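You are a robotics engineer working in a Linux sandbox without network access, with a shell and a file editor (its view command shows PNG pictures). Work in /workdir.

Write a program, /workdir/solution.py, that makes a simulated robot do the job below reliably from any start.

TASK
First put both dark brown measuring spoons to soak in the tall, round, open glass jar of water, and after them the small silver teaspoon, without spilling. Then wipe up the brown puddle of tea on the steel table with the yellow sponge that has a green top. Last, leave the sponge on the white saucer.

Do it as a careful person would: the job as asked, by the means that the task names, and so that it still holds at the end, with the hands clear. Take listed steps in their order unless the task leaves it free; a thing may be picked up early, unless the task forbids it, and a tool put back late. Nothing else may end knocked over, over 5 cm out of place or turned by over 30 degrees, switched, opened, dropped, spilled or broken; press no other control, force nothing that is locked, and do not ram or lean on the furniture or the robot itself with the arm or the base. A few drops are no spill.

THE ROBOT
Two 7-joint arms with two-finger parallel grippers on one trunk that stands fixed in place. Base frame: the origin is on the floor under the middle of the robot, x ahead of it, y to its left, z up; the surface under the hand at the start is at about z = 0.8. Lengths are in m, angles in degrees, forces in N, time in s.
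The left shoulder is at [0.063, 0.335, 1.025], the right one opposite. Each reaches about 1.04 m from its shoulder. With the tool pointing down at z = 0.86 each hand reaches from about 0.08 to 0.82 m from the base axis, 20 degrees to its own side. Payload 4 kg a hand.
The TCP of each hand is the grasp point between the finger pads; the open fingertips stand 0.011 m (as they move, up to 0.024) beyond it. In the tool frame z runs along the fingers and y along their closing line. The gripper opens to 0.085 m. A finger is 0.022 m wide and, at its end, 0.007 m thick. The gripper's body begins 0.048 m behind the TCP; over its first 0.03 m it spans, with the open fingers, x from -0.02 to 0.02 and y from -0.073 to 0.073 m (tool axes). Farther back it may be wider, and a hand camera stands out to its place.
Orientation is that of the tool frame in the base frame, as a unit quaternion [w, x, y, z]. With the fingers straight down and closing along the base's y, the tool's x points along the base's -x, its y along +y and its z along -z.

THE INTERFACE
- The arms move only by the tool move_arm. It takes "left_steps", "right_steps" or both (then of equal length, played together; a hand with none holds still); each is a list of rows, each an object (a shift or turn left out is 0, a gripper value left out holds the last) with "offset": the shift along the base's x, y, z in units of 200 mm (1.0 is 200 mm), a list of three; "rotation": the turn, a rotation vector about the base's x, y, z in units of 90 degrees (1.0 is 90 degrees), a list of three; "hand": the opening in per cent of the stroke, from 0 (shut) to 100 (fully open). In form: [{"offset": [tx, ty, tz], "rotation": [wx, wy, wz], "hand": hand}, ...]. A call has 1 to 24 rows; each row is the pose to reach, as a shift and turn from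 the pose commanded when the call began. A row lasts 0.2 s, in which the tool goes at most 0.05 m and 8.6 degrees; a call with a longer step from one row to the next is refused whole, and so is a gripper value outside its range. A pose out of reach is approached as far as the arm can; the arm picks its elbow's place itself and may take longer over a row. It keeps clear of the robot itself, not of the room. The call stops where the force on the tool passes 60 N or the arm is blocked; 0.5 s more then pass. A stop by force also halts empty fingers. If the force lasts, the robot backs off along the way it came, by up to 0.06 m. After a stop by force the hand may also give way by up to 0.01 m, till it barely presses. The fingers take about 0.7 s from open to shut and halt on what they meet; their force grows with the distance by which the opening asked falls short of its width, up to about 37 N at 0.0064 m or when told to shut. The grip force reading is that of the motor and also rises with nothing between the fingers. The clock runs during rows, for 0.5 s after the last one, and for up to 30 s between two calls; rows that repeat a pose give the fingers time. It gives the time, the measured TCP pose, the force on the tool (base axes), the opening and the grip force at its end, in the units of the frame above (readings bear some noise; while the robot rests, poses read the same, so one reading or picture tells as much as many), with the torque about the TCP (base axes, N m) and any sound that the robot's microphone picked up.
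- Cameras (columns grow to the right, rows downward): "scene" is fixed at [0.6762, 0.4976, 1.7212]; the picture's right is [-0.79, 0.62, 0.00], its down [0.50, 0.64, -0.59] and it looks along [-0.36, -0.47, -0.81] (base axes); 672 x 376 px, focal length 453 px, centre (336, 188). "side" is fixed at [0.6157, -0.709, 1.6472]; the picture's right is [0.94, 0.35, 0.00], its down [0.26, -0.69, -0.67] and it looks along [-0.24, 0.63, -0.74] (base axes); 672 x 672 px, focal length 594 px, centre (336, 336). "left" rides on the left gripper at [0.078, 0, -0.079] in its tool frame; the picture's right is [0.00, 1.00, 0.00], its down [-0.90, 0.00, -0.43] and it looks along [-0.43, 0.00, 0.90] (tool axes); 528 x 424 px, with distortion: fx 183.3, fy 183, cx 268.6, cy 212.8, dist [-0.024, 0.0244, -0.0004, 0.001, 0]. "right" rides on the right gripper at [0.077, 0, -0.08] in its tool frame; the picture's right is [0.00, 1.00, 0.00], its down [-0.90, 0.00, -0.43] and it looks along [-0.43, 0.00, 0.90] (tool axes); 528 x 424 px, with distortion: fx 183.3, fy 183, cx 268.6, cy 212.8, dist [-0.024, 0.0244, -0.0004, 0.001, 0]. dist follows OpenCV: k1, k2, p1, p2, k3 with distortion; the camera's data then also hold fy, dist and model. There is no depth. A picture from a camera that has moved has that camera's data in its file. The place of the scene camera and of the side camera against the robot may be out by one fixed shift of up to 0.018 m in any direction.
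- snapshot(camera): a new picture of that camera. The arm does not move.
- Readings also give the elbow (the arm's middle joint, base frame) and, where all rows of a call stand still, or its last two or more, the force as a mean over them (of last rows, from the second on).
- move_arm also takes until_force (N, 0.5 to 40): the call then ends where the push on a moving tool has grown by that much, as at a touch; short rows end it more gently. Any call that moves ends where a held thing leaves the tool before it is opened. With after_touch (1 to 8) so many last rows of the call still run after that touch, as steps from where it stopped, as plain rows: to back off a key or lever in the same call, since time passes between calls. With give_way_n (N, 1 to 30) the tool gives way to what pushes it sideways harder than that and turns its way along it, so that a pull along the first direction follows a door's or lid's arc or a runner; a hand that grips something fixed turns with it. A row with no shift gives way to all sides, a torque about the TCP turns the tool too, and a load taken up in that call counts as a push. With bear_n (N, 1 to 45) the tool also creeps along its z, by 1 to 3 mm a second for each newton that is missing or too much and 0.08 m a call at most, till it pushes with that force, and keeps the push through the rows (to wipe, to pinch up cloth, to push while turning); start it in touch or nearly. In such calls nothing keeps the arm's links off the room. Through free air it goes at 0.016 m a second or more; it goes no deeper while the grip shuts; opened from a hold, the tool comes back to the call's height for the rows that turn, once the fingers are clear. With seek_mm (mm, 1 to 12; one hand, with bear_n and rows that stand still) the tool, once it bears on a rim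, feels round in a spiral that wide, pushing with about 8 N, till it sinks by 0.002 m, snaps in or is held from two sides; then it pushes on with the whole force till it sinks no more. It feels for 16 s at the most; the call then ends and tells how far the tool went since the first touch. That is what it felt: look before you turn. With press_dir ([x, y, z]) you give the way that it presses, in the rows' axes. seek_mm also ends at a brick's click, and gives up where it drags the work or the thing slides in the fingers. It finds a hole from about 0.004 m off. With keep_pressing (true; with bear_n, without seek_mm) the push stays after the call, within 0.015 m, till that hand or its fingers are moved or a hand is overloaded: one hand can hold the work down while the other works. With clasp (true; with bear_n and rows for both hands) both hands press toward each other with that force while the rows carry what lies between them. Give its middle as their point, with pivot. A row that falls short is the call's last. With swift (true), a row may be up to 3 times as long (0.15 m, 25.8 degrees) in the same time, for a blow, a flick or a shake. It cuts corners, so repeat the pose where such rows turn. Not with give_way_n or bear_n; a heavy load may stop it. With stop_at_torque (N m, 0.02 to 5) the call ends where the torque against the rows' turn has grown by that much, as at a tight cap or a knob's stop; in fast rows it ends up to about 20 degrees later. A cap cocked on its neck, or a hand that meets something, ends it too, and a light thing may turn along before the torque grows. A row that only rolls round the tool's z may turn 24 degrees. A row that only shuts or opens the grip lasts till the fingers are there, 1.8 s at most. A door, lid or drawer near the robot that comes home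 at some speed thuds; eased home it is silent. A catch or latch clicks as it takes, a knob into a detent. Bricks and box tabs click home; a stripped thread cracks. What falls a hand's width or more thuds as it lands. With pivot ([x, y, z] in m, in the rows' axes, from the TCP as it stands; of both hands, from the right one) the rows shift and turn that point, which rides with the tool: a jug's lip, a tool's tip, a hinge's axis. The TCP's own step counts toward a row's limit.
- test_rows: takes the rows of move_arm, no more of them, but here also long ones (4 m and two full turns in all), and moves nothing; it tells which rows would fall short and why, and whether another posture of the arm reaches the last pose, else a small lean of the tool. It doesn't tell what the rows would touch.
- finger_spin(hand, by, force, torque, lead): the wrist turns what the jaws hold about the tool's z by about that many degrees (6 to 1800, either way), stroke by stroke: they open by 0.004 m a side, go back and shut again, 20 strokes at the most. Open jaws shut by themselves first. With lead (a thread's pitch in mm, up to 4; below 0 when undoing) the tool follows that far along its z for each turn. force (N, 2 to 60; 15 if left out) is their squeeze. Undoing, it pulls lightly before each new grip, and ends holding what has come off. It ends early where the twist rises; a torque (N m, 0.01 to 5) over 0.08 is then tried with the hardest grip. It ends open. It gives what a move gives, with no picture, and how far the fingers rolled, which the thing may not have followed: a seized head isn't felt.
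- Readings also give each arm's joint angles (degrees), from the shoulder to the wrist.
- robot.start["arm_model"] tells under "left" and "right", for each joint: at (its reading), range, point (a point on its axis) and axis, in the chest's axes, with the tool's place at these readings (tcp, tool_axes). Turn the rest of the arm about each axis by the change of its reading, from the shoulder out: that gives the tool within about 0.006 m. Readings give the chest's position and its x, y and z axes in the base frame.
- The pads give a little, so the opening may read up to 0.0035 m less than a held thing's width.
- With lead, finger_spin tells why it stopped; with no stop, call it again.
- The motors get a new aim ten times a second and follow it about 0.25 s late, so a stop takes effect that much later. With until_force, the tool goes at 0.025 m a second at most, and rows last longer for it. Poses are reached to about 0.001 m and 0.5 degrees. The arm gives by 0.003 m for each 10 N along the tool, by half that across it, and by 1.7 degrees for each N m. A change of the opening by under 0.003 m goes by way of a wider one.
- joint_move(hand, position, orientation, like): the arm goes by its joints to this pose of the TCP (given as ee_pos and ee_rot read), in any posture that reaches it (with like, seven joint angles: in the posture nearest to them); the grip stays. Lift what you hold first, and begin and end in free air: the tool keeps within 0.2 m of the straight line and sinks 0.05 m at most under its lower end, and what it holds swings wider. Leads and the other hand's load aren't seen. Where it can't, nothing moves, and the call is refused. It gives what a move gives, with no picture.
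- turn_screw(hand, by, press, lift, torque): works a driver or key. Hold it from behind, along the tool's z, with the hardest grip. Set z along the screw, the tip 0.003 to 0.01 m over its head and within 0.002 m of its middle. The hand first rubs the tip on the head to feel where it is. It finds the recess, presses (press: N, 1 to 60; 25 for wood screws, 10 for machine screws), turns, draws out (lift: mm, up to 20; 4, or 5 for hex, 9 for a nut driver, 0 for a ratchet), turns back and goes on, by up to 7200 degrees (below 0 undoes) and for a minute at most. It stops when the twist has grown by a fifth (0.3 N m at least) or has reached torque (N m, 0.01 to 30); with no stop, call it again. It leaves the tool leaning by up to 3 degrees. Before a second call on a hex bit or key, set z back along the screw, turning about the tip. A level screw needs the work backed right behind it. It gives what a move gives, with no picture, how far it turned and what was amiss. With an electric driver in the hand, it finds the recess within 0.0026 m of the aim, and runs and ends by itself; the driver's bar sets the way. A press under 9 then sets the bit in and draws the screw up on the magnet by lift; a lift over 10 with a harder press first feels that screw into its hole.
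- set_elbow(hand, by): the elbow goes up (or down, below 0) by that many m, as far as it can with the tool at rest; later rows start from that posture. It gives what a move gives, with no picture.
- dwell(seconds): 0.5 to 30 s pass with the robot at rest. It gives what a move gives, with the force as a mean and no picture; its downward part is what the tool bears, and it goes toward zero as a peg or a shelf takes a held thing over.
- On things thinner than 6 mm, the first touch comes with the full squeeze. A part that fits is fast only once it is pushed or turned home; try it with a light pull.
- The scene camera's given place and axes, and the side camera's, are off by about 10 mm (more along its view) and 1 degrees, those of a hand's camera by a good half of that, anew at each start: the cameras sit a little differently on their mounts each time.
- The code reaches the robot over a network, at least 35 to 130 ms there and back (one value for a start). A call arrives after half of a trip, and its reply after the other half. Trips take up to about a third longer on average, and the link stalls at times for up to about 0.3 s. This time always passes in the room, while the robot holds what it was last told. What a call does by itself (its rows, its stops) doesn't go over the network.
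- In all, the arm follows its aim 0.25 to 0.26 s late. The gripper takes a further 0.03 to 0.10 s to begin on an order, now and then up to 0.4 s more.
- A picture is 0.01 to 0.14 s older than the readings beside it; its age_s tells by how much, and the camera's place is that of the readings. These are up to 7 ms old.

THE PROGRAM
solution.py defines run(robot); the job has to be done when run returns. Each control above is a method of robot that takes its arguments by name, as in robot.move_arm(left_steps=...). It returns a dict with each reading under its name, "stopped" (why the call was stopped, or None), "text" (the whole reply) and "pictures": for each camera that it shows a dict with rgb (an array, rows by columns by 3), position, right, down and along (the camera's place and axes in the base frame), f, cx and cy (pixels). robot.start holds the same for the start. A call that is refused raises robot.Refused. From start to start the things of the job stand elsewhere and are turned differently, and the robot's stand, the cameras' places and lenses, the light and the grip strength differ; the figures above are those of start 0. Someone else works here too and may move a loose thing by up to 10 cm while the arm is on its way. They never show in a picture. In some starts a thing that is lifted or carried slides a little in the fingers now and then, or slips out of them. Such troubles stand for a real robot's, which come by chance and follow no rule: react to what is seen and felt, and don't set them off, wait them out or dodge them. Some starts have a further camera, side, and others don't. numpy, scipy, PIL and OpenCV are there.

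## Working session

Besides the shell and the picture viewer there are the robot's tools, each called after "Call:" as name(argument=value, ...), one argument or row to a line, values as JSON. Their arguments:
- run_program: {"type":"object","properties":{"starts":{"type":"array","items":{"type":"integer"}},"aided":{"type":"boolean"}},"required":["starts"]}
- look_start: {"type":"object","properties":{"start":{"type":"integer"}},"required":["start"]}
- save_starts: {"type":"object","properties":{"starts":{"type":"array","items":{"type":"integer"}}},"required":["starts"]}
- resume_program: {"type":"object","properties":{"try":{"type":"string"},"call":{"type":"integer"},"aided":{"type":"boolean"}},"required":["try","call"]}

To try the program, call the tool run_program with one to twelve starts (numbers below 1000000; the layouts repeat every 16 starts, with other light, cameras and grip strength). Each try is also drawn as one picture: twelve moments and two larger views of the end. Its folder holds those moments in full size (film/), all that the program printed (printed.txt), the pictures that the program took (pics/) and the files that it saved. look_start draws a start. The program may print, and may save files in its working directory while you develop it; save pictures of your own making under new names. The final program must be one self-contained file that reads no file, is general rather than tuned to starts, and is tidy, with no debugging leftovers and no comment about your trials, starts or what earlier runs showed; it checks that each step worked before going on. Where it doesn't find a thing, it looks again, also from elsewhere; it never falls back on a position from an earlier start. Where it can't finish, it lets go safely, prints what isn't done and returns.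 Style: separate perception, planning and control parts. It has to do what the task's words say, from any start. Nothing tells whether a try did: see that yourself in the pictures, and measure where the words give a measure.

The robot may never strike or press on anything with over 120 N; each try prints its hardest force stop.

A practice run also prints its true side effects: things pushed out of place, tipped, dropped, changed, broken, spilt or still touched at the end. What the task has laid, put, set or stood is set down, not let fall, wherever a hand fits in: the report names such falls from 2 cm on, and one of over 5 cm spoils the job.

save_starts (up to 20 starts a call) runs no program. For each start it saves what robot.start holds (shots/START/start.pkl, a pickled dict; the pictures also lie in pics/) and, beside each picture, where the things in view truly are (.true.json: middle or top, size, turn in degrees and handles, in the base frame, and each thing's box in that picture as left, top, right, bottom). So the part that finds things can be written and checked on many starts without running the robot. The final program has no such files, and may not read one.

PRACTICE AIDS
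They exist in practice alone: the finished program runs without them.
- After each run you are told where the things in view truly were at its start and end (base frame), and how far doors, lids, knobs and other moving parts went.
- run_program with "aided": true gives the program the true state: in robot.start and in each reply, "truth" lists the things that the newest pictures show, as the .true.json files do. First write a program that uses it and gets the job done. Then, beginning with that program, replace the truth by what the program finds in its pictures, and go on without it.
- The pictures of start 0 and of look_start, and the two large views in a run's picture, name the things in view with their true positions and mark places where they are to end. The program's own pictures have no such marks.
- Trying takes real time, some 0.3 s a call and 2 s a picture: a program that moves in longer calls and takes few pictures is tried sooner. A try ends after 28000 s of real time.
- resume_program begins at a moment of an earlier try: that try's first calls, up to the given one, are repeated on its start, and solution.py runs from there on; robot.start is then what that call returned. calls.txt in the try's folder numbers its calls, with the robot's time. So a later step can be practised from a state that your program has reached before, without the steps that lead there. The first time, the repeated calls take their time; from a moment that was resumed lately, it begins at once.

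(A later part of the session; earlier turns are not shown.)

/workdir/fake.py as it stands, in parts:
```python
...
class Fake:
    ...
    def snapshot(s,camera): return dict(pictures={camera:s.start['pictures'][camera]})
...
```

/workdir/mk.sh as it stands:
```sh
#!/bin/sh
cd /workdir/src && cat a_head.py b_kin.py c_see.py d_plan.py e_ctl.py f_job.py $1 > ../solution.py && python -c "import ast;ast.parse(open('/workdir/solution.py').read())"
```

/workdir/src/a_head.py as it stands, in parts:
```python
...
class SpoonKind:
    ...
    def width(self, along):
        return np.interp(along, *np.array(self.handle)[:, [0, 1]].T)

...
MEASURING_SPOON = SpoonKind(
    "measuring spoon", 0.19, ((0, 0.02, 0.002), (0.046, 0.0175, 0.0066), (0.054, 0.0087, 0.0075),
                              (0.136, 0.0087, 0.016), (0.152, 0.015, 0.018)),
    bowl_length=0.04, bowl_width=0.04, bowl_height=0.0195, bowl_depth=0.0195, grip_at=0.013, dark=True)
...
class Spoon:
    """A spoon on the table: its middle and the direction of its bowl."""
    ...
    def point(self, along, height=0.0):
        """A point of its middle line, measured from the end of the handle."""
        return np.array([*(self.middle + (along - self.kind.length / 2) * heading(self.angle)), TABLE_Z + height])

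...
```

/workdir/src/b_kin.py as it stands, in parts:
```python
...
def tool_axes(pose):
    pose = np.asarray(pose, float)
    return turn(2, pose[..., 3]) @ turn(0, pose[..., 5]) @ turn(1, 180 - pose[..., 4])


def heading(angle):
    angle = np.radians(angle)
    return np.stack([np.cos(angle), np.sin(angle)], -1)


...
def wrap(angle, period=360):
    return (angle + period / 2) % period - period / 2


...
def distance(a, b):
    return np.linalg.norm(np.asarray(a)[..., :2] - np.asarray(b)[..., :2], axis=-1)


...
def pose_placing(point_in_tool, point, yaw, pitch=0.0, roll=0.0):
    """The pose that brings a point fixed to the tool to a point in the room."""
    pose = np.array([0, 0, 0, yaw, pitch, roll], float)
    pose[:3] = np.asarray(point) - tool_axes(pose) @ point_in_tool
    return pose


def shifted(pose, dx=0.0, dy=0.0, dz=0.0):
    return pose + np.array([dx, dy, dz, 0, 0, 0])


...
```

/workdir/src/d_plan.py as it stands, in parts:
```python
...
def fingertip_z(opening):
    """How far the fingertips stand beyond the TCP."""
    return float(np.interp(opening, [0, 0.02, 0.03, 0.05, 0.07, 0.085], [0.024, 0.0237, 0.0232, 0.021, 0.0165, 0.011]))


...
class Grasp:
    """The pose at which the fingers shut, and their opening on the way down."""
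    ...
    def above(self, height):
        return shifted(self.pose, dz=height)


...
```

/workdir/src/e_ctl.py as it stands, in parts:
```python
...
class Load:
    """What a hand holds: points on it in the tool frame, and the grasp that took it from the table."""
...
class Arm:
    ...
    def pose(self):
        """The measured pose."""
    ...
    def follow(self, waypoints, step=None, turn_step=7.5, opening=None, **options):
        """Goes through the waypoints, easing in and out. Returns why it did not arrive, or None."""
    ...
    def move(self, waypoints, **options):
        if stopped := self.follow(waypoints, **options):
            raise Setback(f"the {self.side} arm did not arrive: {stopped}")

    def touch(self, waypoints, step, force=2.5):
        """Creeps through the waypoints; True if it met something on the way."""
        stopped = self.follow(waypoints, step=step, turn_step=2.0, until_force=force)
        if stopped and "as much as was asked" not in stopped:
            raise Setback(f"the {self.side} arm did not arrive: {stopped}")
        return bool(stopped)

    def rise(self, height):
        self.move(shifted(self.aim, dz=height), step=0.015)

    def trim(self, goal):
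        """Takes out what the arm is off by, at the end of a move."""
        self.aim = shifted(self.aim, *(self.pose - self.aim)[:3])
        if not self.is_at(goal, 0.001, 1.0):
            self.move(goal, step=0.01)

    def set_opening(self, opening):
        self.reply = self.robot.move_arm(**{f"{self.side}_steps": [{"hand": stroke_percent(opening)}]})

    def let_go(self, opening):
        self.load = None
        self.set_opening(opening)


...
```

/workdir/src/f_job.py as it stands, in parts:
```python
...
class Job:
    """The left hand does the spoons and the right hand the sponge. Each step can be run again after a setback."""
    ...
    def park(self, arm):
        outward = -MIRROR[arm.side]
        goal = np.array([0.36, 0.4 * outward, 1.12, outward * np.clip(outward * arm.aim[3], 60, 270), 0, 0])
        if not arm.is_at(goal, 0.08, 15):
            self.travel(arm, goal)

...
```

View /workdir/v/a.png

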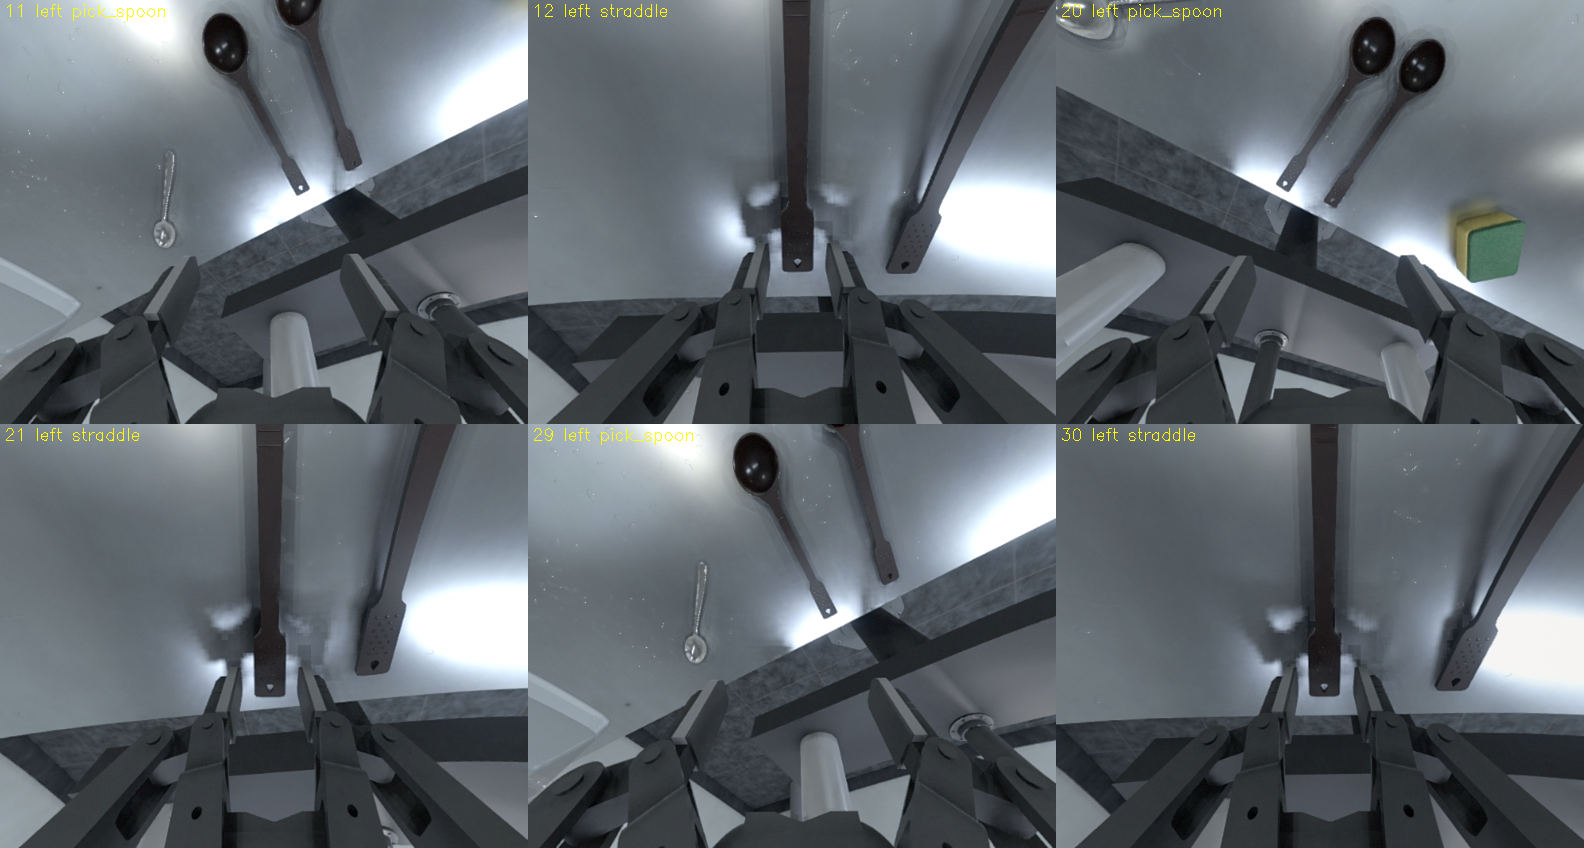

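```bash
cd /workdir; grep -v truth runs/009_start7/dbg.txt | grep  'pinch\|dip_spoon\|SETB\|find_hold' | cut -c1-215 | sed -n '9,40p'; echo; echo == 1;  grep -v truth runs/009_start1/dbg.txt | grep  'pinch\|dip_spoon  *l\|slipped\|find_hold' | cut -c1-215 | head -40; echo == 008_7; grep 'inhand\|lifted\|SETB\|left the' runs/008_start7/dbg.txt | cut -c1-200
```

```text
   130.8 dip_spoon      l 18   p[0.4735, 0.1539, 1.0794] q[161, -29, 114, 79, 26, 88, -79] F[0.8, 0.7, -1.2] w0.0 g28.7 stopped in row 16 (left hand): the held thing left the tool; the commanded pose  
SETBACK the left arm did not arrive: what it held slipped out
   192.4 pinch          l  3   p[0.3845, 0.1612, 0.8238] q[169, -37, 130, 121, 43, 42, -67] F[-0.5, 0.6, -0.3] w0.0365 g0.0  
   193.6 pinch          l  1   p[0.3845, 0.1612, 0.8239] q[169, -37, 130, 121, 43, 42, -67] F[-0.4, 0.4, 1.1] w0.0205 g37.8  
   195.8 pinch          l  6   p[0.385, 0.1614, 0.8748] q[164, -32, 122, 117, 36, 50, -61] F[0.1, 0.6, 0.7] w0.0002 g27.9 stopped in row 6 (left hand): the held thing left the tool; the commanded pose i 
SETBACK the left arm did not arrive: what it held slipped out
SETBACK the left arm did not arrive: the arm fell short
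   272.8 pinch          l  3   p[0.3843, 0.1616, 0.8245] q[169, -37, 131, 121, 42, 42, -67] F[0.7, 0.0, -0.2] w0.0364 g0.1  
   274.0 pinch          l  1   p[0.3843, 0.1616, 0.8245] q[169, -37, 131, 121, 42, 42, -67] F[0.5, 0.5, 0.0] w0.0205 g37.4  
   275.8 pinch          l  6   p[0.3842, 0.1623, 0.8748] q[163, -32, 123, 118, 35, 49, -61] F[0.0, 1.0, -0.2] w0.0 g27.2  
SETBACK the left arm did not arrive: what it held slipped out
SETBACK the left arm did not arrive: stopped in row 2 (left hand): the held thing left the tool; the commanded pose is now the measured one

== 1
    62.0 pinch          l  3   p[0.2908, 0.1989, 0.8242] q[22, 20, -9, 137, 7, 24, -37] F[0.6, -0.1, 0.5] w0.036 g0.1  
    63.2 pinch          l  1   p[0.2908, 0.1989, 0.8243] q[22, 20, -9, 137, 7, 24, -37] F[-0.1, -1.1, 1.1] w0.0204 g42.1  
    65.1 pinch          l  6   p[0.2903, 0.1993, 0.8742] q[20, 12, -11, 133, 4, 36, -33] F[0.2, 0.5, -0.6] w0.0204 g42.7  
    69.1 dip_spoon      l 14   p[0.3516, 0.1329, 1.1115] q[14, 15, -7, 81, -15, 98, -51] F[-0.5, 0.5, -0.4] w0.0204 g42.5  
    72.5 dip_spoon      l 14   p[0.4985, -0.0244, 1.1885] q[4, 17, -5, 104, -86, 66, -62] F[0.0, 0.8, 0.5] w0.0204 g42.9  
    find_hold hold bowl[0.1558 0.0006 0.0102] end[-0.0148  0.      0.0195] ang 93.1 (1.2s)
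    77.6 dip_spoon      l  3   p[0.4974, -0.0243, 1.1871] q[5, 16, -5, 103, -83, 64, -66] F[1.2, -0.6, 0.5] w0.0204 g43.2  
    find_hold hold bowl[0.1558 0.0005 0.0106] end[-0.0149  0.0001  0.0192] ang 92.9 (1.3s)
    84.3 dip_spoon      l 16 U p[0.4978, -0.0253, 1.1166] q[5, 22, -6, 110, -88, 63, -52] F[0.5, 0.4, -0.1] w0.0204 g42.8  
    88.1 dip_spoon      l 16 U p[0.4976, -0.026, 1.0473] q[5, 30, -6, 114, -94, 62, -38] F[-0.8, 1.0, -0.7] w0.0204 g43.0  
    91.9 dip_spoon      l 16 U p[0.4988, -0.0254, 0.9776] q[5, 39, -6, 117, -99, 63, -25] F[-0.5, -0.8, 0.1] w0.0204 g42.6  
    93.2 dip_spoon      l  1   p[0.499, -0.0253, 0.978] q[5, 39, -6, 117, -99, 63, -25] F[0.3, -0.4, 0.2] w0.0294 g0.0  
    95.4 dip_spoon      l  8   p[0.4985, -0.0256, 1.0584] q[4, 28, -7, 114, -93, 62, -40] F[-0.7, -0.4, -0.3] w0.0294 g0.1  
   118.5 pinch          l  3   p[0.2879, 0.1278, 0.8241] q[41, 23, 0, 130, 0, 27, -41] F[0.9, 1.3, 0.0] w0.0361 g0.1  
   119.5 pinch          l  1   p[0.2879, 0.1277, 0.8242] q[41, 22, 0, 130, 0, 27, -41] F[-0.3, -0.4, -0.3] w0.0204 g43.1  
   121.7 pinch          l  6   p[0.2882, 0.1276, 0.875] q[41, 15, 0, 126, 0, 38, -41] F[-0.8, 0.6, -0.3] w0.0 g30.5 stopped in row 6 (left hand): the held thing left the tool; the commanded pose i 
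SETBACK the left arm did not arrive: what it held slipped out
   181.5 pinch          l  3   p[0.2877, 0.127, 0.8241] q[58, 23, 20, 131, -16, 28, -25] F[-0.3, -0.3, -0.8] w0.0364 g0.1  
   182.8 pinch          l  1   p[0.2877, 0.1269, 0.8242] q[58, 23, 20, 131, -16, 28, -25] F[0.1, -0.4, 0.3] w0.0203 g43.0  
   184.6 pinch          l  6   p[0.2874, 0.1272, 0.8745] q[62, 16, 24, 127, -10, 39, -31] F[0.5, 0.1, 0.4] w0.0203 g42.5  
   189.3 dip_spoon      l 17   p[0.4, 0.0619, 1.126] q[21, 34, 16, 68, -47, 116, -50] F[-0.5, 0.5, 0.1] w0.0203 g42.9  
   193.3 dip_spoon      l 17   p[0.5292, -0.0131, 1.1911] q[12, 12, -11, 127, -145, 51, -20] F[0.2, 0.5, 0.0] w0.0203 g43.1  
   194.6 dip_spoon      l  3   p[0.5283, -0.0145, 1.193] q[12, 12, -11, 127, -145, 51, -20] F[0.1, 0.7, -0.8] w0.0203 g42.8  
    find_hold hold bowl[0.1545 0.0001 0.0154] end[-0.0164  0.      0.0193] ang 91.3 (1.1s)
   200.2 dip_spoon      l  3   p[0.5289, -0.0143, 1.1909] q[12, 9, -11, 124, -139, 42, -27] F[-0.1, 0.8, 0.5] w0.0203 g42.2  
    find_hold hold bowl[0.1545 0.0001 0.015 ] end[-0.0164  0.0001  0.0192] ang 91.4 (1.3s)
   207.0 dip_spoon      l 16 U p[0.5291, -0.0135, 1.1226] q[14, 18, -10, 131, -147, 54, -14] F[-0.2, -0.4, -0.1] w0.0203 g42.5  
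   210.8 dip_spoon      l 16 U p[0.5292, -0.0141, 1.0537] q[17, 30, -6, 135, -151, 68, -5] F[0.0, 0.7, -1.0] w0.0203 g42.4  
   214.6 dip_spoon      l 16 U p[0.5287, -0.0143, 0.985] q[18, 43, -5, 136, -152, 81, 2] F[-2.1, -0.1, 1.1] w0.0203 g42.8  
   215.8 dip_spoon      l  1   p[0.529, -0.014, 0.985] q[18, 43, -5, 136, -152, 81, 2] F[-0.7, -0.3, -0.1] w0.0293 g0.1  
   218.1 dip_spoon      l  8   p[0.5295, -0.0141, 1.0656] q[17, 27, -6, 134, -151, 66, -7] F[-0.8, 0.3, -0.1] w0.0293 g0.1  
   246.9 pinch          l  3   p[0.4, 0.3815, 0.825] q[7, 26, 20, 124, -16, 32, -103] F[-0.2, -0.2, -0.2] w0.0244 g0.1  
   248.1 pinch          l  1   p[0.4, 0.3815, 0.825] q[7, 26, 20, 124, -16, 32, -103] F[0.1, 0.6, -0.6] w0.0074 g42.6  
   249.9 pinch          l  6   p[0.4, 0.382, 0.8752] q[10, 20, 24, 121, -12, 42, -108] F[0.3, -1.0, -1.3] w0.0074 g42.4  
   254.1 dip_spoon      l 12   p[0.4572, 0.2044, 1.0456] q[23, 8, 19, 101, -20, 64, -111] F[-0.2, 0.3, -0.2] w0.0074 g42.0  
   257.1 dip_spoon      l 12   p[0.5229, 0.0041, 1.098] q[5, 43, 1, 75, -68, 95, -59] F[0.2, 0.7, 0.0] w0.0074 g42.8  
   258.4 dip_spoon      l  3   p[0.5237, 0.0033, 1.0982] q[5, 43, 1, 74, -68, 95, -60] F[-0.5, -0.6, -0.4] w0.0074 g42.3  
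    find_hold hold bowl[0.06   0.0005 0.0185] end[-0.0571 -0.0002  0.0202] ang 90.8 (1.2s)
   265.8 dip_spoon      l 15 U p[0.5244, 0.0029, 1.0381] q[5, 47, 0, 78, -68, 92, -52] F[-0.1, -0.1, 0.2] w0.0074 g42.0  
   269.4 dip_spoon      l 15 U p[0.524, 0.0026, 0.9776] q[6, 52, 1, 80, -68, 90, -45] F[-0.4, -0.7, -0.9] w0.0074 g42.6  
== 008_7
lifted [-0.0002 -0.0002  0.0018 -0.1148  0.1148 -0.2291]
inhand [ 0.0808 -0.0007  0.0213] 6 [179.8852   0.1148  -0.2291]
inhand [ 0.0804 -0.0003  0.0208] 81 [310.2136  86.9387  -3.0286]
inhand [ 0.0811 -0.0002  0.0208] 81 [310.1042  87.0482  -3.0719]
lifted [-0.0002 -0.0005  0.0016  0.2292  0.0002  0.1146]
inhand [0.081  0.0007 0.0212] 6 [180.2292   0.0002   0.1146]
inhand [0.0809 0.0005 0.0205] 81 [320.1261  86.796    2.8905]
inhand [ 0.0811 -0.0005  0.0179] 78 [320.203   86.6724   2.7619]
lifted [ 0.0009 -0.0006  0.0018 -0.5185  0.2862 -0.3758]
inhand [ 0.0292 -0.0002  0.0182] 2 [313.4815   0.2862  -0.3758]
inhand [ 0.0295 -0.0002  0.0176] 75 [310.4055  74.6645   0.074 ]
inhand [ 0.0292 -0.0005  0.0179] 75 [310.3673  74.7276   0.1032]
```

```bash
cd /workdir; cat > src/x_grip.py <<'E'

OUT=open('dbg.txt','w'); np.set_printoptions(precision=4,suppress=True,linewidth=250)
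def D(*a): print(*a,file=OUT,flush=True)
def run(robot):
    job=Job(robot); L=job.left
    def things():
        T=robot.snapshot(camera='left')['truth']; T=T['things'] if isinstance(T,dict) else T
        return [t for t in T if t['name']=='measuring spoon']
    T=robot.start['truth']; T=T['things'] if isinstance(T,dict) else T
    t=max((t for t in T if t['name']=='measuring spoon'),key=lambda t:t['centre'][1])
    job.park(job.right)
    L.move(np.array([t['centre'][0]-0.05,t['centre'][1],1.0,180,0,0]))
    res=[]
    for at in (0.013,0.026,0.04,0.07)*3:
        kind=replace(MEASURING_SPOON,grip_at=at)
        t=min(things(),key=lambda x:distance(x['centre'],t['centre']))
        sp=Spoon(kind,np.array(t['centre'][:2])-0.001*heading(t['yaw']),t['yaw'])
        op=max(kind.width(at-0.011),0.009)+0.017
        g=Grasp(pose_placing([0,0,fingertip_z(op)],sp.point(at),180+wrap(t['yaw'])),op)
        try:
            L.move(g.above(0.03),opening=op); L.trim(g.above(0.03)); L.touch(g.above(0.005),0.005); L.touch(g.above(-0.005),0.001)
            L.move(shifted(L.aim,dz=0.0012),step=0.002); L.set_opening(0); z=L.pose[2]; w=L.opening; L.load=Load(np.zeros((1,3)),g)
            L.rise(0.05); L.move([shifted(L.aim,dx=0.03),L.aim],step=0.005)
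            h=min(things(),key=lambda x:distance(x['centre'],t['centre'])); p=L.pose
            D(at,'t',L.reply['time'],'z',z,'w',w,L.opening,'mid in tool',(h['centre']-p[:3])@tool_axes(p),'tilt',h['tilt'])
            L.move(g.above(0.01),step=0.01); L.touch(g.above(0.002),0.002); L.let_go(op); L.rise(0.06); res.append('+')
        except Setback as e:
            D(at,'t',L.reply['time'],'z',z,'w',w,'LOST',e); L.load=None; res.append('-'); L.follow(shifted(L.aim,dz=0.02),opening=0.04)
    print(''.join(res))
E
./mk.sh x_grip.py
```

```text
(no output)
```

Call:
run_program(
  starts=[7,1,0,3],
  aided=true,
)

```text
start 7: the program ran to its end; ended at 256 s after 156 calls; force stops 0; side effects: none; picture: runs/010_start7/film.png
truly, at the start (base frame, m): measuring spoon middle [0.473, 0.149, 0.803], turned 0.0 degrees; glass storage jar middle [0.805, 0.2, 0.882], turned 140.0 degrees; measuring spoon middle [0.47, 0.078, 0.803], turned 0.0 degrees; teaspoon middle [0.458, 0.314, 0.807], turned 134.0 degrees; sponge middle [0.432, -0.153, 0.816]; saucer middle [0.521, -0.435, 0.81], turned -1.0 degrees
truly, at the end (base frame, m): measuring spoon middle [0.458, 0.148, 0.803], turned 2.0 degrees; glass storage jar middle [0.805, 0.2, 0.882], turned 140.0 degrees; measuring spoon middle [0.47, 0.078, 0.803], turned 0.0 degrees; teaspoon middle [0.458, 0.314, 0.807], turned 134.0 degrees; sponge middle [0.432, -0.153, 0.816]; saucer middle [0.521, -0.435, 0.81], turned -1.0 degrees
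++-+++++++++

start 1: the program ran to its end; ended at 268 s after 163 calls; force stops 0; side effects: none; picture: runs/010_start1/film.png
truly, at the start (base frame, m): measuring spoon middle [0.373, 0.199, 0.803], turned 0.0 degrees; glass storage jar middle [0.502, -0.013, 0.882], turned 173.0 degrees; measuring spoon middle [0.37, 0.128, 0.803], turned 0.0 degrees; teaspoon middle [0.392, 0.393, 0.807], turned 129.0 degrees; sponge middle [0.513, 0.152, 0.816]; saucer middle [0.438, -0.464, 0.81], turned -74.0 degrees
truly, at the end (base frame, m): measuring spoon middle [0.371, 0.198, 0.803], turned -1.0 degrees; glass storage jar middle [0.502, -0.013, 0.882], turned 173.0 degrees; measuring spoon middle [0.37, 0.128, 0.803], turned 0.0 degrees; teaspoon middle [0.392, 0.393, 0.807], turned 129.0 degrees; sponge middle [0.513, 0.152, 0.816]; saucer middle [0.438, -0.464, 0.81], turned -74.0 degrees; rock sugar tub middle [0.65, -0.56, 0.835], turned -87.0 degrees
++++++++++++

start 0: the program ran to its end; ended at 269 s after 169 calls; force stops 0; side effects: none; picture: runs/010_start0/film.png
truly, at the start (base frame, m): measuring spoon middle [0.372, 0.199, 0.803], turned 0.0 degrees; glass storage jar middle [0.686, 0.18, 0.882], turned -151.0 degrees; measuring spoon middle [0.369, 0.128, 0.803], turned 0.0 degrees; teaspoon middle [0.321, 0.294, 0.807], turned 62.0 degrees; sponge middle [0.298, -0.138, 0.816]; saucer middle [0.382, -0.373, 0.81], turned -66.0 degrees
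truly, at the end (base frame, m): measuring spoon middle [0.367, 0.202, 0.803], turned 0.0 degrees; glass storage jar middle [0.686, 0.18, 0.882], turned -151.0 degrees; measuring spoon middle [0.369, 0.128, 0.803], turned 0.0 degrees; teaspoon middle [0.321, 0.294, 0.807], turned 62.0 degrees; sponge middle [0.298, -0.138, 0.816]; saucer middle [0.382, -0.373, 0.81], turned -66.0 degrees; rock sugar tub middle [0.65, -0.56, 0.835], turned -87.0 degrees
++++++++++++

start 3: the program ran to its end; ended at 258 s after 163 calls; force stops 0; side effects: none; picture: runs/010_start3/film.png
truly, at the start (base frame, m): measuring spoon middle [0.422, 0.149, 0.803], turned 0.0 degrees; glass storage jar middle [0.695, 0.229, 0.882], turned 52.0 degrees; measuring spoon middle [0.419, 0.078, 0.803], turned 0.0 degrees; teaspoon middle [0.461, 0.465, 0.807], turned -108.0 degrees; sponge middle [0.466, -0.032, 0.816]; saucer middle [0.444, -0.228, 0.81], turned 109.0 degrees
truly, at the end (base frame, m): measuring spoon middle [0.422, 0.151, 0.803], turned 0.0 degrees; glass storage jar middle [0.695, 0.229, 0.882], turned 52.0 degrees; measuring spoon middle [0.419, 0.078, 0.803], turned 0.0 degrees; teaspoon middle [0.461, 0.465, 0.807], turned -108.0 degrees; sponge middle [0.466, -0.032, 0.816]; saucer middle [0.444, -0.228, 0.81], turned 109.0 degrees
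++++++++++++
```

```bash
cd /workdir && wc -l src/* && cat mk.sh && cat src/a_head.py src/b_kin.py
```

```text
  186 src/a_head.py
  146 src/b_kin.py
  486 src/c_see.py
  344 src/d_plan.py
  131 src/e_ctl.py
  337 src/f_job.py
  113 src/x_aided.py
   34 src/x_collect.py
   29 src/x_grip.py
   67 src/x_spy.py
 1873 total
#!/bin/sh
cd /workdir/src && cat a_head.py b_kin.py c_see.py d_plan.py e_ctl.py f_job.py $1 > ../solution.py && python -c "import ast;ast.parse(open('/workdir/solution.py').read())"
"""Soak three spoons in the jar, wipe up the tea, leave the sponge on the saucer.

Parts: the things, geometry and kinematics, perception, planning, control, the job.
Lengths are in metres and angles in degrees, all in the robot's base frame.
"""
import contextlib
import copy
import functools
import itertools
from dataclasses import dataclass, field, replace

import cv2
import numpy as np
from scipy import fft, ndimage, optimize
from scipy.spatial import ConvexHull
from scipy.spatial.transform import Rotation

# ======================================================================================
# The things
# ======================================================================================

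TABLE_Z = 0.80
JAR_RADIUS, JAR_INNER_RADIUS = 0.05, 0.047
JAR_FLOOR_Z, WATER_Z, JAR_RIM_Z = TABLE_Z + 0.004, TABLE_Z + 0.078, TABLE_Z + 0.164
HANDLES_TOP_Z = TABLE_Z + 0.2
SPONGE_LENGTH, SPONGE_WIDTH, SPONGE_HEIGHT = 0.09, 0.06, 0.032
SAUCER_RADIUS, SAUCER_HEIGHT, SAUCER_BED_Z = 0.075, 0.02, TABLE_Z + 0.01


@dataclass(frozen=True)
class SpoonKind:
    """The shape of a lying spoon; handle lists (distance from the end, width, height) along the handle."""
    name: str
    length: float
    handle: tuple
    bowl_length: float
    bowl_width: float
    bowl_height: float
    bowl_depth: float
    grip_at: float
    dark: bool

    @property
    def bowl_at(self):
        return self.length - self.bowl_length / 2

    def width(self, along):
        return np.interp(along, *np.array(self.handle)[:, [0, 1]].T)

    def height(self, along):
        return np.interp(along, *np.array(self.handle)[:, [0, 2]].T)


MEASURING_SPOON = SpoonKind(
    "measuring spoon", 0.19, ((0, 0.02, 0.002), (0.046, 0.0175, 0.0066), (0.054, 0.0087, 0.0075),
                              (0.136, 0.0087, 0.016), (0.152, 0.015, 0.018)),
    bowl_length=0.04, bowl_width=0.04, bowl_height=0.0195, bowl_depth=0.0195, grip_at=0.013, dark=True)
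TEASPOON = SpoonKind(
    "teaspoon", 0.14, ((0, 0.009, 0.001), (0.04, 0.008, 0.0035), (0.07, 0.006, 0.009), (0.094, 0.005, 0.009)),
    bowl_length=0.046, bowl_width=0.029, bowl_height=0.007, bowl_depth=0.006, grip_at=0.056, dark=False)
FACE_DOWN_SPOON = replace(MEASURING_SPOON, handle=tuple((*row[:2], 0.002) for row in MEASURING_SPOON.handle),
                          bowl_height=0.003, bowl_depth=-0.0195)
WAYS_TO_LIE = {MEASURING_SPOON: (MEASURING_SPOON, FACE_DOWN_SPOON), TEASPOON: (TEASPOON,)}


@dataclass(eq=False)
class Spoon:
    """A spoon on the table: its middle and the direction of its bowl."""
    kind: SpoonKind
    middle: np.ndarray
    angle: float

    @property
    def place(self):
        return np.array([*self.middle, self.angle])

    def point(self, along, height=0.0):
        """A point of its middle line, measured from the end of the handle."""
        return np.array([*(self.middle + (along - self.kind.length / 2) * heading(self.angle)), TABLE_Z + height])

    @property
    def end(self):
        return self.point(0, self.kind.height(0))

    @property
    def bowl(self):
        return self.point(self.kind.bowl_at, self.kind.bowl_height)


@dataclass
class Hold:
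    """A spoon in the fingers; axes and origin take a spoon that lies along x at (0, 0) to the tool frame."""
    kind: SpoonKind
    axes: np.ndarray
    origin: np.ndarray

    @classmethod
    def taken(cls, spoon, pose):
        to_tool = tool_axes(pose).T
        return cls(spoon.kind, to_tool @ turn(2, spoon.angle), to_tool @ ([*spoon.middle, 0] - pose[:3]))

    def slipped(self, pivot, dx, dz=0.0, twist=0.0, dy=0.0):
        pinch, turned = np.array([0, 0, 0.021]), turn(1, pivot) @ turn(2, twist)
        return Hold(self.kind, turned @ self.axes, turned @ (self.origin - pinch) + pinch + [dx, dy, dz])

    def in_tool(self, points):
        return points @ self.axes.T + self.origin

    @property
    def end(self):
        return self.in_tool(Spoon(self.kind, np.zeros(2), 0).end)

    @property
    def bowl(self):
        return self.in_tool(Spoon(self.kind, np.zeros(2), 0).bowl)

    @property
    def angle(self):
        """From the fingers' direction toward the camera's side."""
        x, _, z = self.bowl - self.end
        return np.degrees(np.arctan2(x, z))

    def points(self):
        """Points on the spoon's skin, in the tool frame."""
        kind, lying = self.kind, Spoon(self.kind, np.zeros(2), 0)
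        handle = [lying.point(along, kind.height(along)) + [0, side * kind.width(along) / 2, 0]
                  for along in np.arange(0, kind.length - kind.bowl_length, 0.014) for side in (-1, 1)]
        bowl = [lying.bowl + [size * x * kind.bowl_length / 2, size * y * kind.bowl_width / 2, -depth * kind.bowl_depth]
                for size, depth, step in ((1, 0, 30), (0.75, 0.66, 60), (0, 1, 360))
                for x, y in heading(np.arange(0, 360, step))]
        return self.in_tool(np.array(handle + bowl))


@dataclass
class Sponge:
    middle: np.ndarray
    angle: float
    bottom_z: float

    @property
    def place(self):
        return np.array([*self.middle, self.angle])


@dataclass
class Scene:
    """What has been found on the table. standing holds (bowl, end) of the spoons in the jar, from the jar's axis."""
    jar: np.ndarray = None
    spoons: list = field(default_factory=list)
    standing: list = field(default_factory=list)
    sponge: Sponge = None
    saucer: np.ndarray = None
    puddle: np.ndarray = None
    open_ground: list = field(default_factory=list)

    def lying(self, kind):
        return [spoon for spoon in self.spoons if spoon.kind.name == kind.name]

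    def update_spoons(self, seen):
        """Each spoon just seen replaces the nearest known one of its kind."""
        for spoon in seen:
            if known := [other for other in self.lying(spoon.kind) if other not in seen]:
                self.spoons.remove(min(known, key=lambda other: distance(other.middle, spoon.middle)))
            self.spoons.append(spoon)

    def blocks(self):
        """Each thing with its outline as a rounded segment, and the height of its top."""
        if self.jar is not None:
            yield self.jar, self.jar, self.jar, JAR_RADIUS + 0.005, HANDLES_TOP_Z
        if self.saucer is not None:
            yield self.saucer, self.saucer, self.saucer, SAUCER_RADIUS, TABLE_Z + SAUCER_HEIGHT
        if self.sponge is not None:
            half = 0.025 * heading(self.sponge.angle)
            yield self.sponge, self.sponge.middle - half, self.sponge.middle + half, 0.035, self.sponge.bottom_z + SPONGE_HEIGHT
        for spoon in self.spoons:
            top = TABLE_Z + abs(spoon.kind.bowl_depth) + 0.005
            yield spoon, spoon.end[:2], spoon.bowl[:2], spoon.kind.width(0) / 2, top
            yield spoon, spoon.bowl[:2], spoon.bowl[:2], spoon.kind.bowl_width / 2, top

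    def note_open_ground(self):
        """The table between the things of the job is free; beyond them anything may stand."""
        for _, a, b, radius, _ in self.blocks():
            self.open_ground += [point[:2] for end in (a, b) for point in ring(end, radius + 0.03, TABLE_Z)]
        if self.puddle is not None:
            self.open_ground += [point[:2] for point in ring(self.puddle.mean(0), 0.1, TABLE_Z)]


# ======================================================================================
# Geometry and kinematics
#
# A pose is [x, y, z, yaw, pitch, roll]. With all angles zero the fingers point down and
# the hand camera is on the robot's side. A positive pitch swings the fingers toward the
# yaw's direction, so that the camera comes to lie underneath. The yaw is not wrapped.
# ======================================================================================

MIRROR = {"left": -1, "right": 1}
UPPER_ARM, FOREARM, WRIST_TO_TCP = 0.4208, 0.3143, 0.3095
JOINT_LOW = np.array([-150, -110, -1, 14, -158, 20, -158])
JOINT_HIGH = np.array([150, 110, 1, 140, 158, 113, 158])
CAMERA_IN_TOOL = np.array([0.077, 0.0, -0.08])
FULL_OPENING = 0.085


def turn(axis, angle):
    """Rotation matrices about a base axis (0, 1, 2), for any array of angles."""
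    angle = np.radians(angle)
    i, j = (axis + 1) % 3, (axis + 2) % 3
    matrix = np.zeros(np.shape(angle) + (3, 3))
    matrix[..., axis, axis] = 1
    matrix[..., i, i] = matrix[..., j, j] = np.cos(angle)
    matrix[..., j, i] = np.sin(angle)
    matrix[..., i, j] = -np.sin(angle)
    return matrix


def tool_axes(pose):
    pose = np.asarray(pose, float)
    return turn(2, pose[..., 3]) @ turn(0, pose[..., 5]) @ turn(1, 180 - pose[..., 4])


def heading(angle):
    angle = np.radians(angle)
    return np.stack([np.cos(angle), np.sin(angle)], -1)


def bearing(vector):
    vector = np.asarray(vector)
    return np.degrees(np.arctan2(vector[..., 1], vector[..., 0]))


def wrap(angle, period=360):
    return (angle + period / 2) % period - period / 2


def best_of(rated):
    """The best of (rating, thing) pairs, or None if there are none."""
    return max(rated, key=lambda entry: entry[0], default=(0, None))[1]


def ring(middle, radius, z):
    return np.array([[*(middle[:2] + radius * heading(angle)), z] for angle in range(0, 360, 30)])


def distance(a, b):
    return np.linalg.norm(np.asarray(a)[..., :2] - np.asarray(b)[..., :2], axis=-1)


def segment_distance(points, a, b):
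    along = np.clip((points - a) @ (b - a) / max((b - a) @ (b - a), 1e-12), 0, 1)
    return np.linalg.norm(points - a - along[..., None] * (b - a), axis=-1)


def placed(poses, points):
    """Points fixed to the tool, at each of the poses."""
    poses = np.atleast_2d(poses)
    return points @ np.swapaxes(tool_axes(poses), 1, 2) + poses[:, None, :3]


def pose_placing(point_in_tool, point, yaw, pitch=0.0, roll=0.0):
    """The pose that brings a point fixed to the tool to a point in the room."""
    pose = np.array([0, 0, 0, yaw, pitch, roll], float)
    pose[:3] = np.asarray(point) - tool_axes(pose) @ point_in_tool
    return pose


def shifted(pose, dx=0.0, dy=0.0, dz=0.0):
    return pose + np.array([dx, dy, dz, 0, 0, 0])


def at_height(pose, z):
    return shifted(pose, dz=z - pose[2])


def shoulder(side):
    return np.array([0.06, -0.33 * MIRROR[side], 1.0247])


def joint_angles(side, poses):
    """Inverse kinematics with the elbow straight up; NaN where a pose is out of reach."""
    poses = np.atleast_2d(poses)
    axes = tool_axes(poses)
    wrist = poses[:, :3] - WRIST_TO_TCP * axes[:, :, 2] - shoulder(side)
    reach = np.linalg.norm(wrist, axis=1)
    with np.errstate(invalid="ignore"):
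        elbow = 180 - np.degrees(np.arccos((UPPER_ARM**2 + FOREARM**2 - reach**2) / (2 * UPPER_ARM * FOREARM)))
        lift = np.degrees(np.arccos(wrist[:, 2] / reach)
                          - np.arccos((UPPER_ARM**2 + reach**2 - FOREARM**2) / (2 * UPPER_ARM * reach)))
    swing = bearing(wrist)
    rest = np.swapaxes(turn(2, swing) @ turn(1, lift + elbow), 1, 2) @ axes @ turn(2, 180)
    first = np.degrees(np.arctan2(rest[:, 1, 2], rest[:, 0, 2]))
    bend = np.degrees(np.arccos(np.clip(rest[:, 2, 2], -1, 1)))
    last = np.degrees(np.arctan2(rest[:, 2, 1], -rest[:, 2, 0]))
    sign = MIRROR[side]
    return np.stack([sign * swing, lift, 0 * lift, elbow, -sign * first, bend, -sign * last], 1)


def joint_margins(side, poses):
    """Degrees left to the nearest joint limit at each pose; far below zero where the arm can't get there."""
    poses = np.atleast_2d(poses)
    angles = joint_angles(side, poses)
    margins = np.delete(np.minimum(angles - JOINT_LOW, JOINT_HIGH - angles), 2, axis=1).min(1)
    same_turn = np.abs(poses[:, 3] - rough_yaw(side, angles[:, 0], angles[:, 6])) < 180
    return np.where(same_turn, margins, -99.0)


def rough_yaw(side, first_joint, last_joint):
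    """Tells which whole turn an unwrapped yaw is in."""
    return MIRROR[side] * (first_joint + last_joint - 180)


def joint_margin(side, path):
    """The least margin along a finely sampled path."""
    jumps = np.abs(np.diff(joint_angles(side, path), axis=0))
    return -99.0 if (jumps > 30).any() else float(joint_margins(side, path).min())


def path_lengths(waypoints, step, turn_step):
    """Running length of a path, counted in steps of the given size."""
    change = np.diff(waypoints, axis=0)
    size = np.maximum(np.linalg.norm(change[:, :3], axis=1) / step,
                      np.linalg.norm(change[:, 3:], axis=1) / turn_step)
    return np.concatenate([[0], np.cumsum(size + 1e-9)])


def poses_along(waypoints, lengths, at):
    return np.stack([np.interp(at, lengths, column) for column in np.asarray(waypoints).T], 1)


def sample_path(waypoints, step=0.02, turn_step=6.0):
    lengths = path_lengths(waypoints, step, turn_step)
    return poses_along(waypoints, lengths, np.union1d(np.arange(0, lengths[-1], 1.0), lengths))
```

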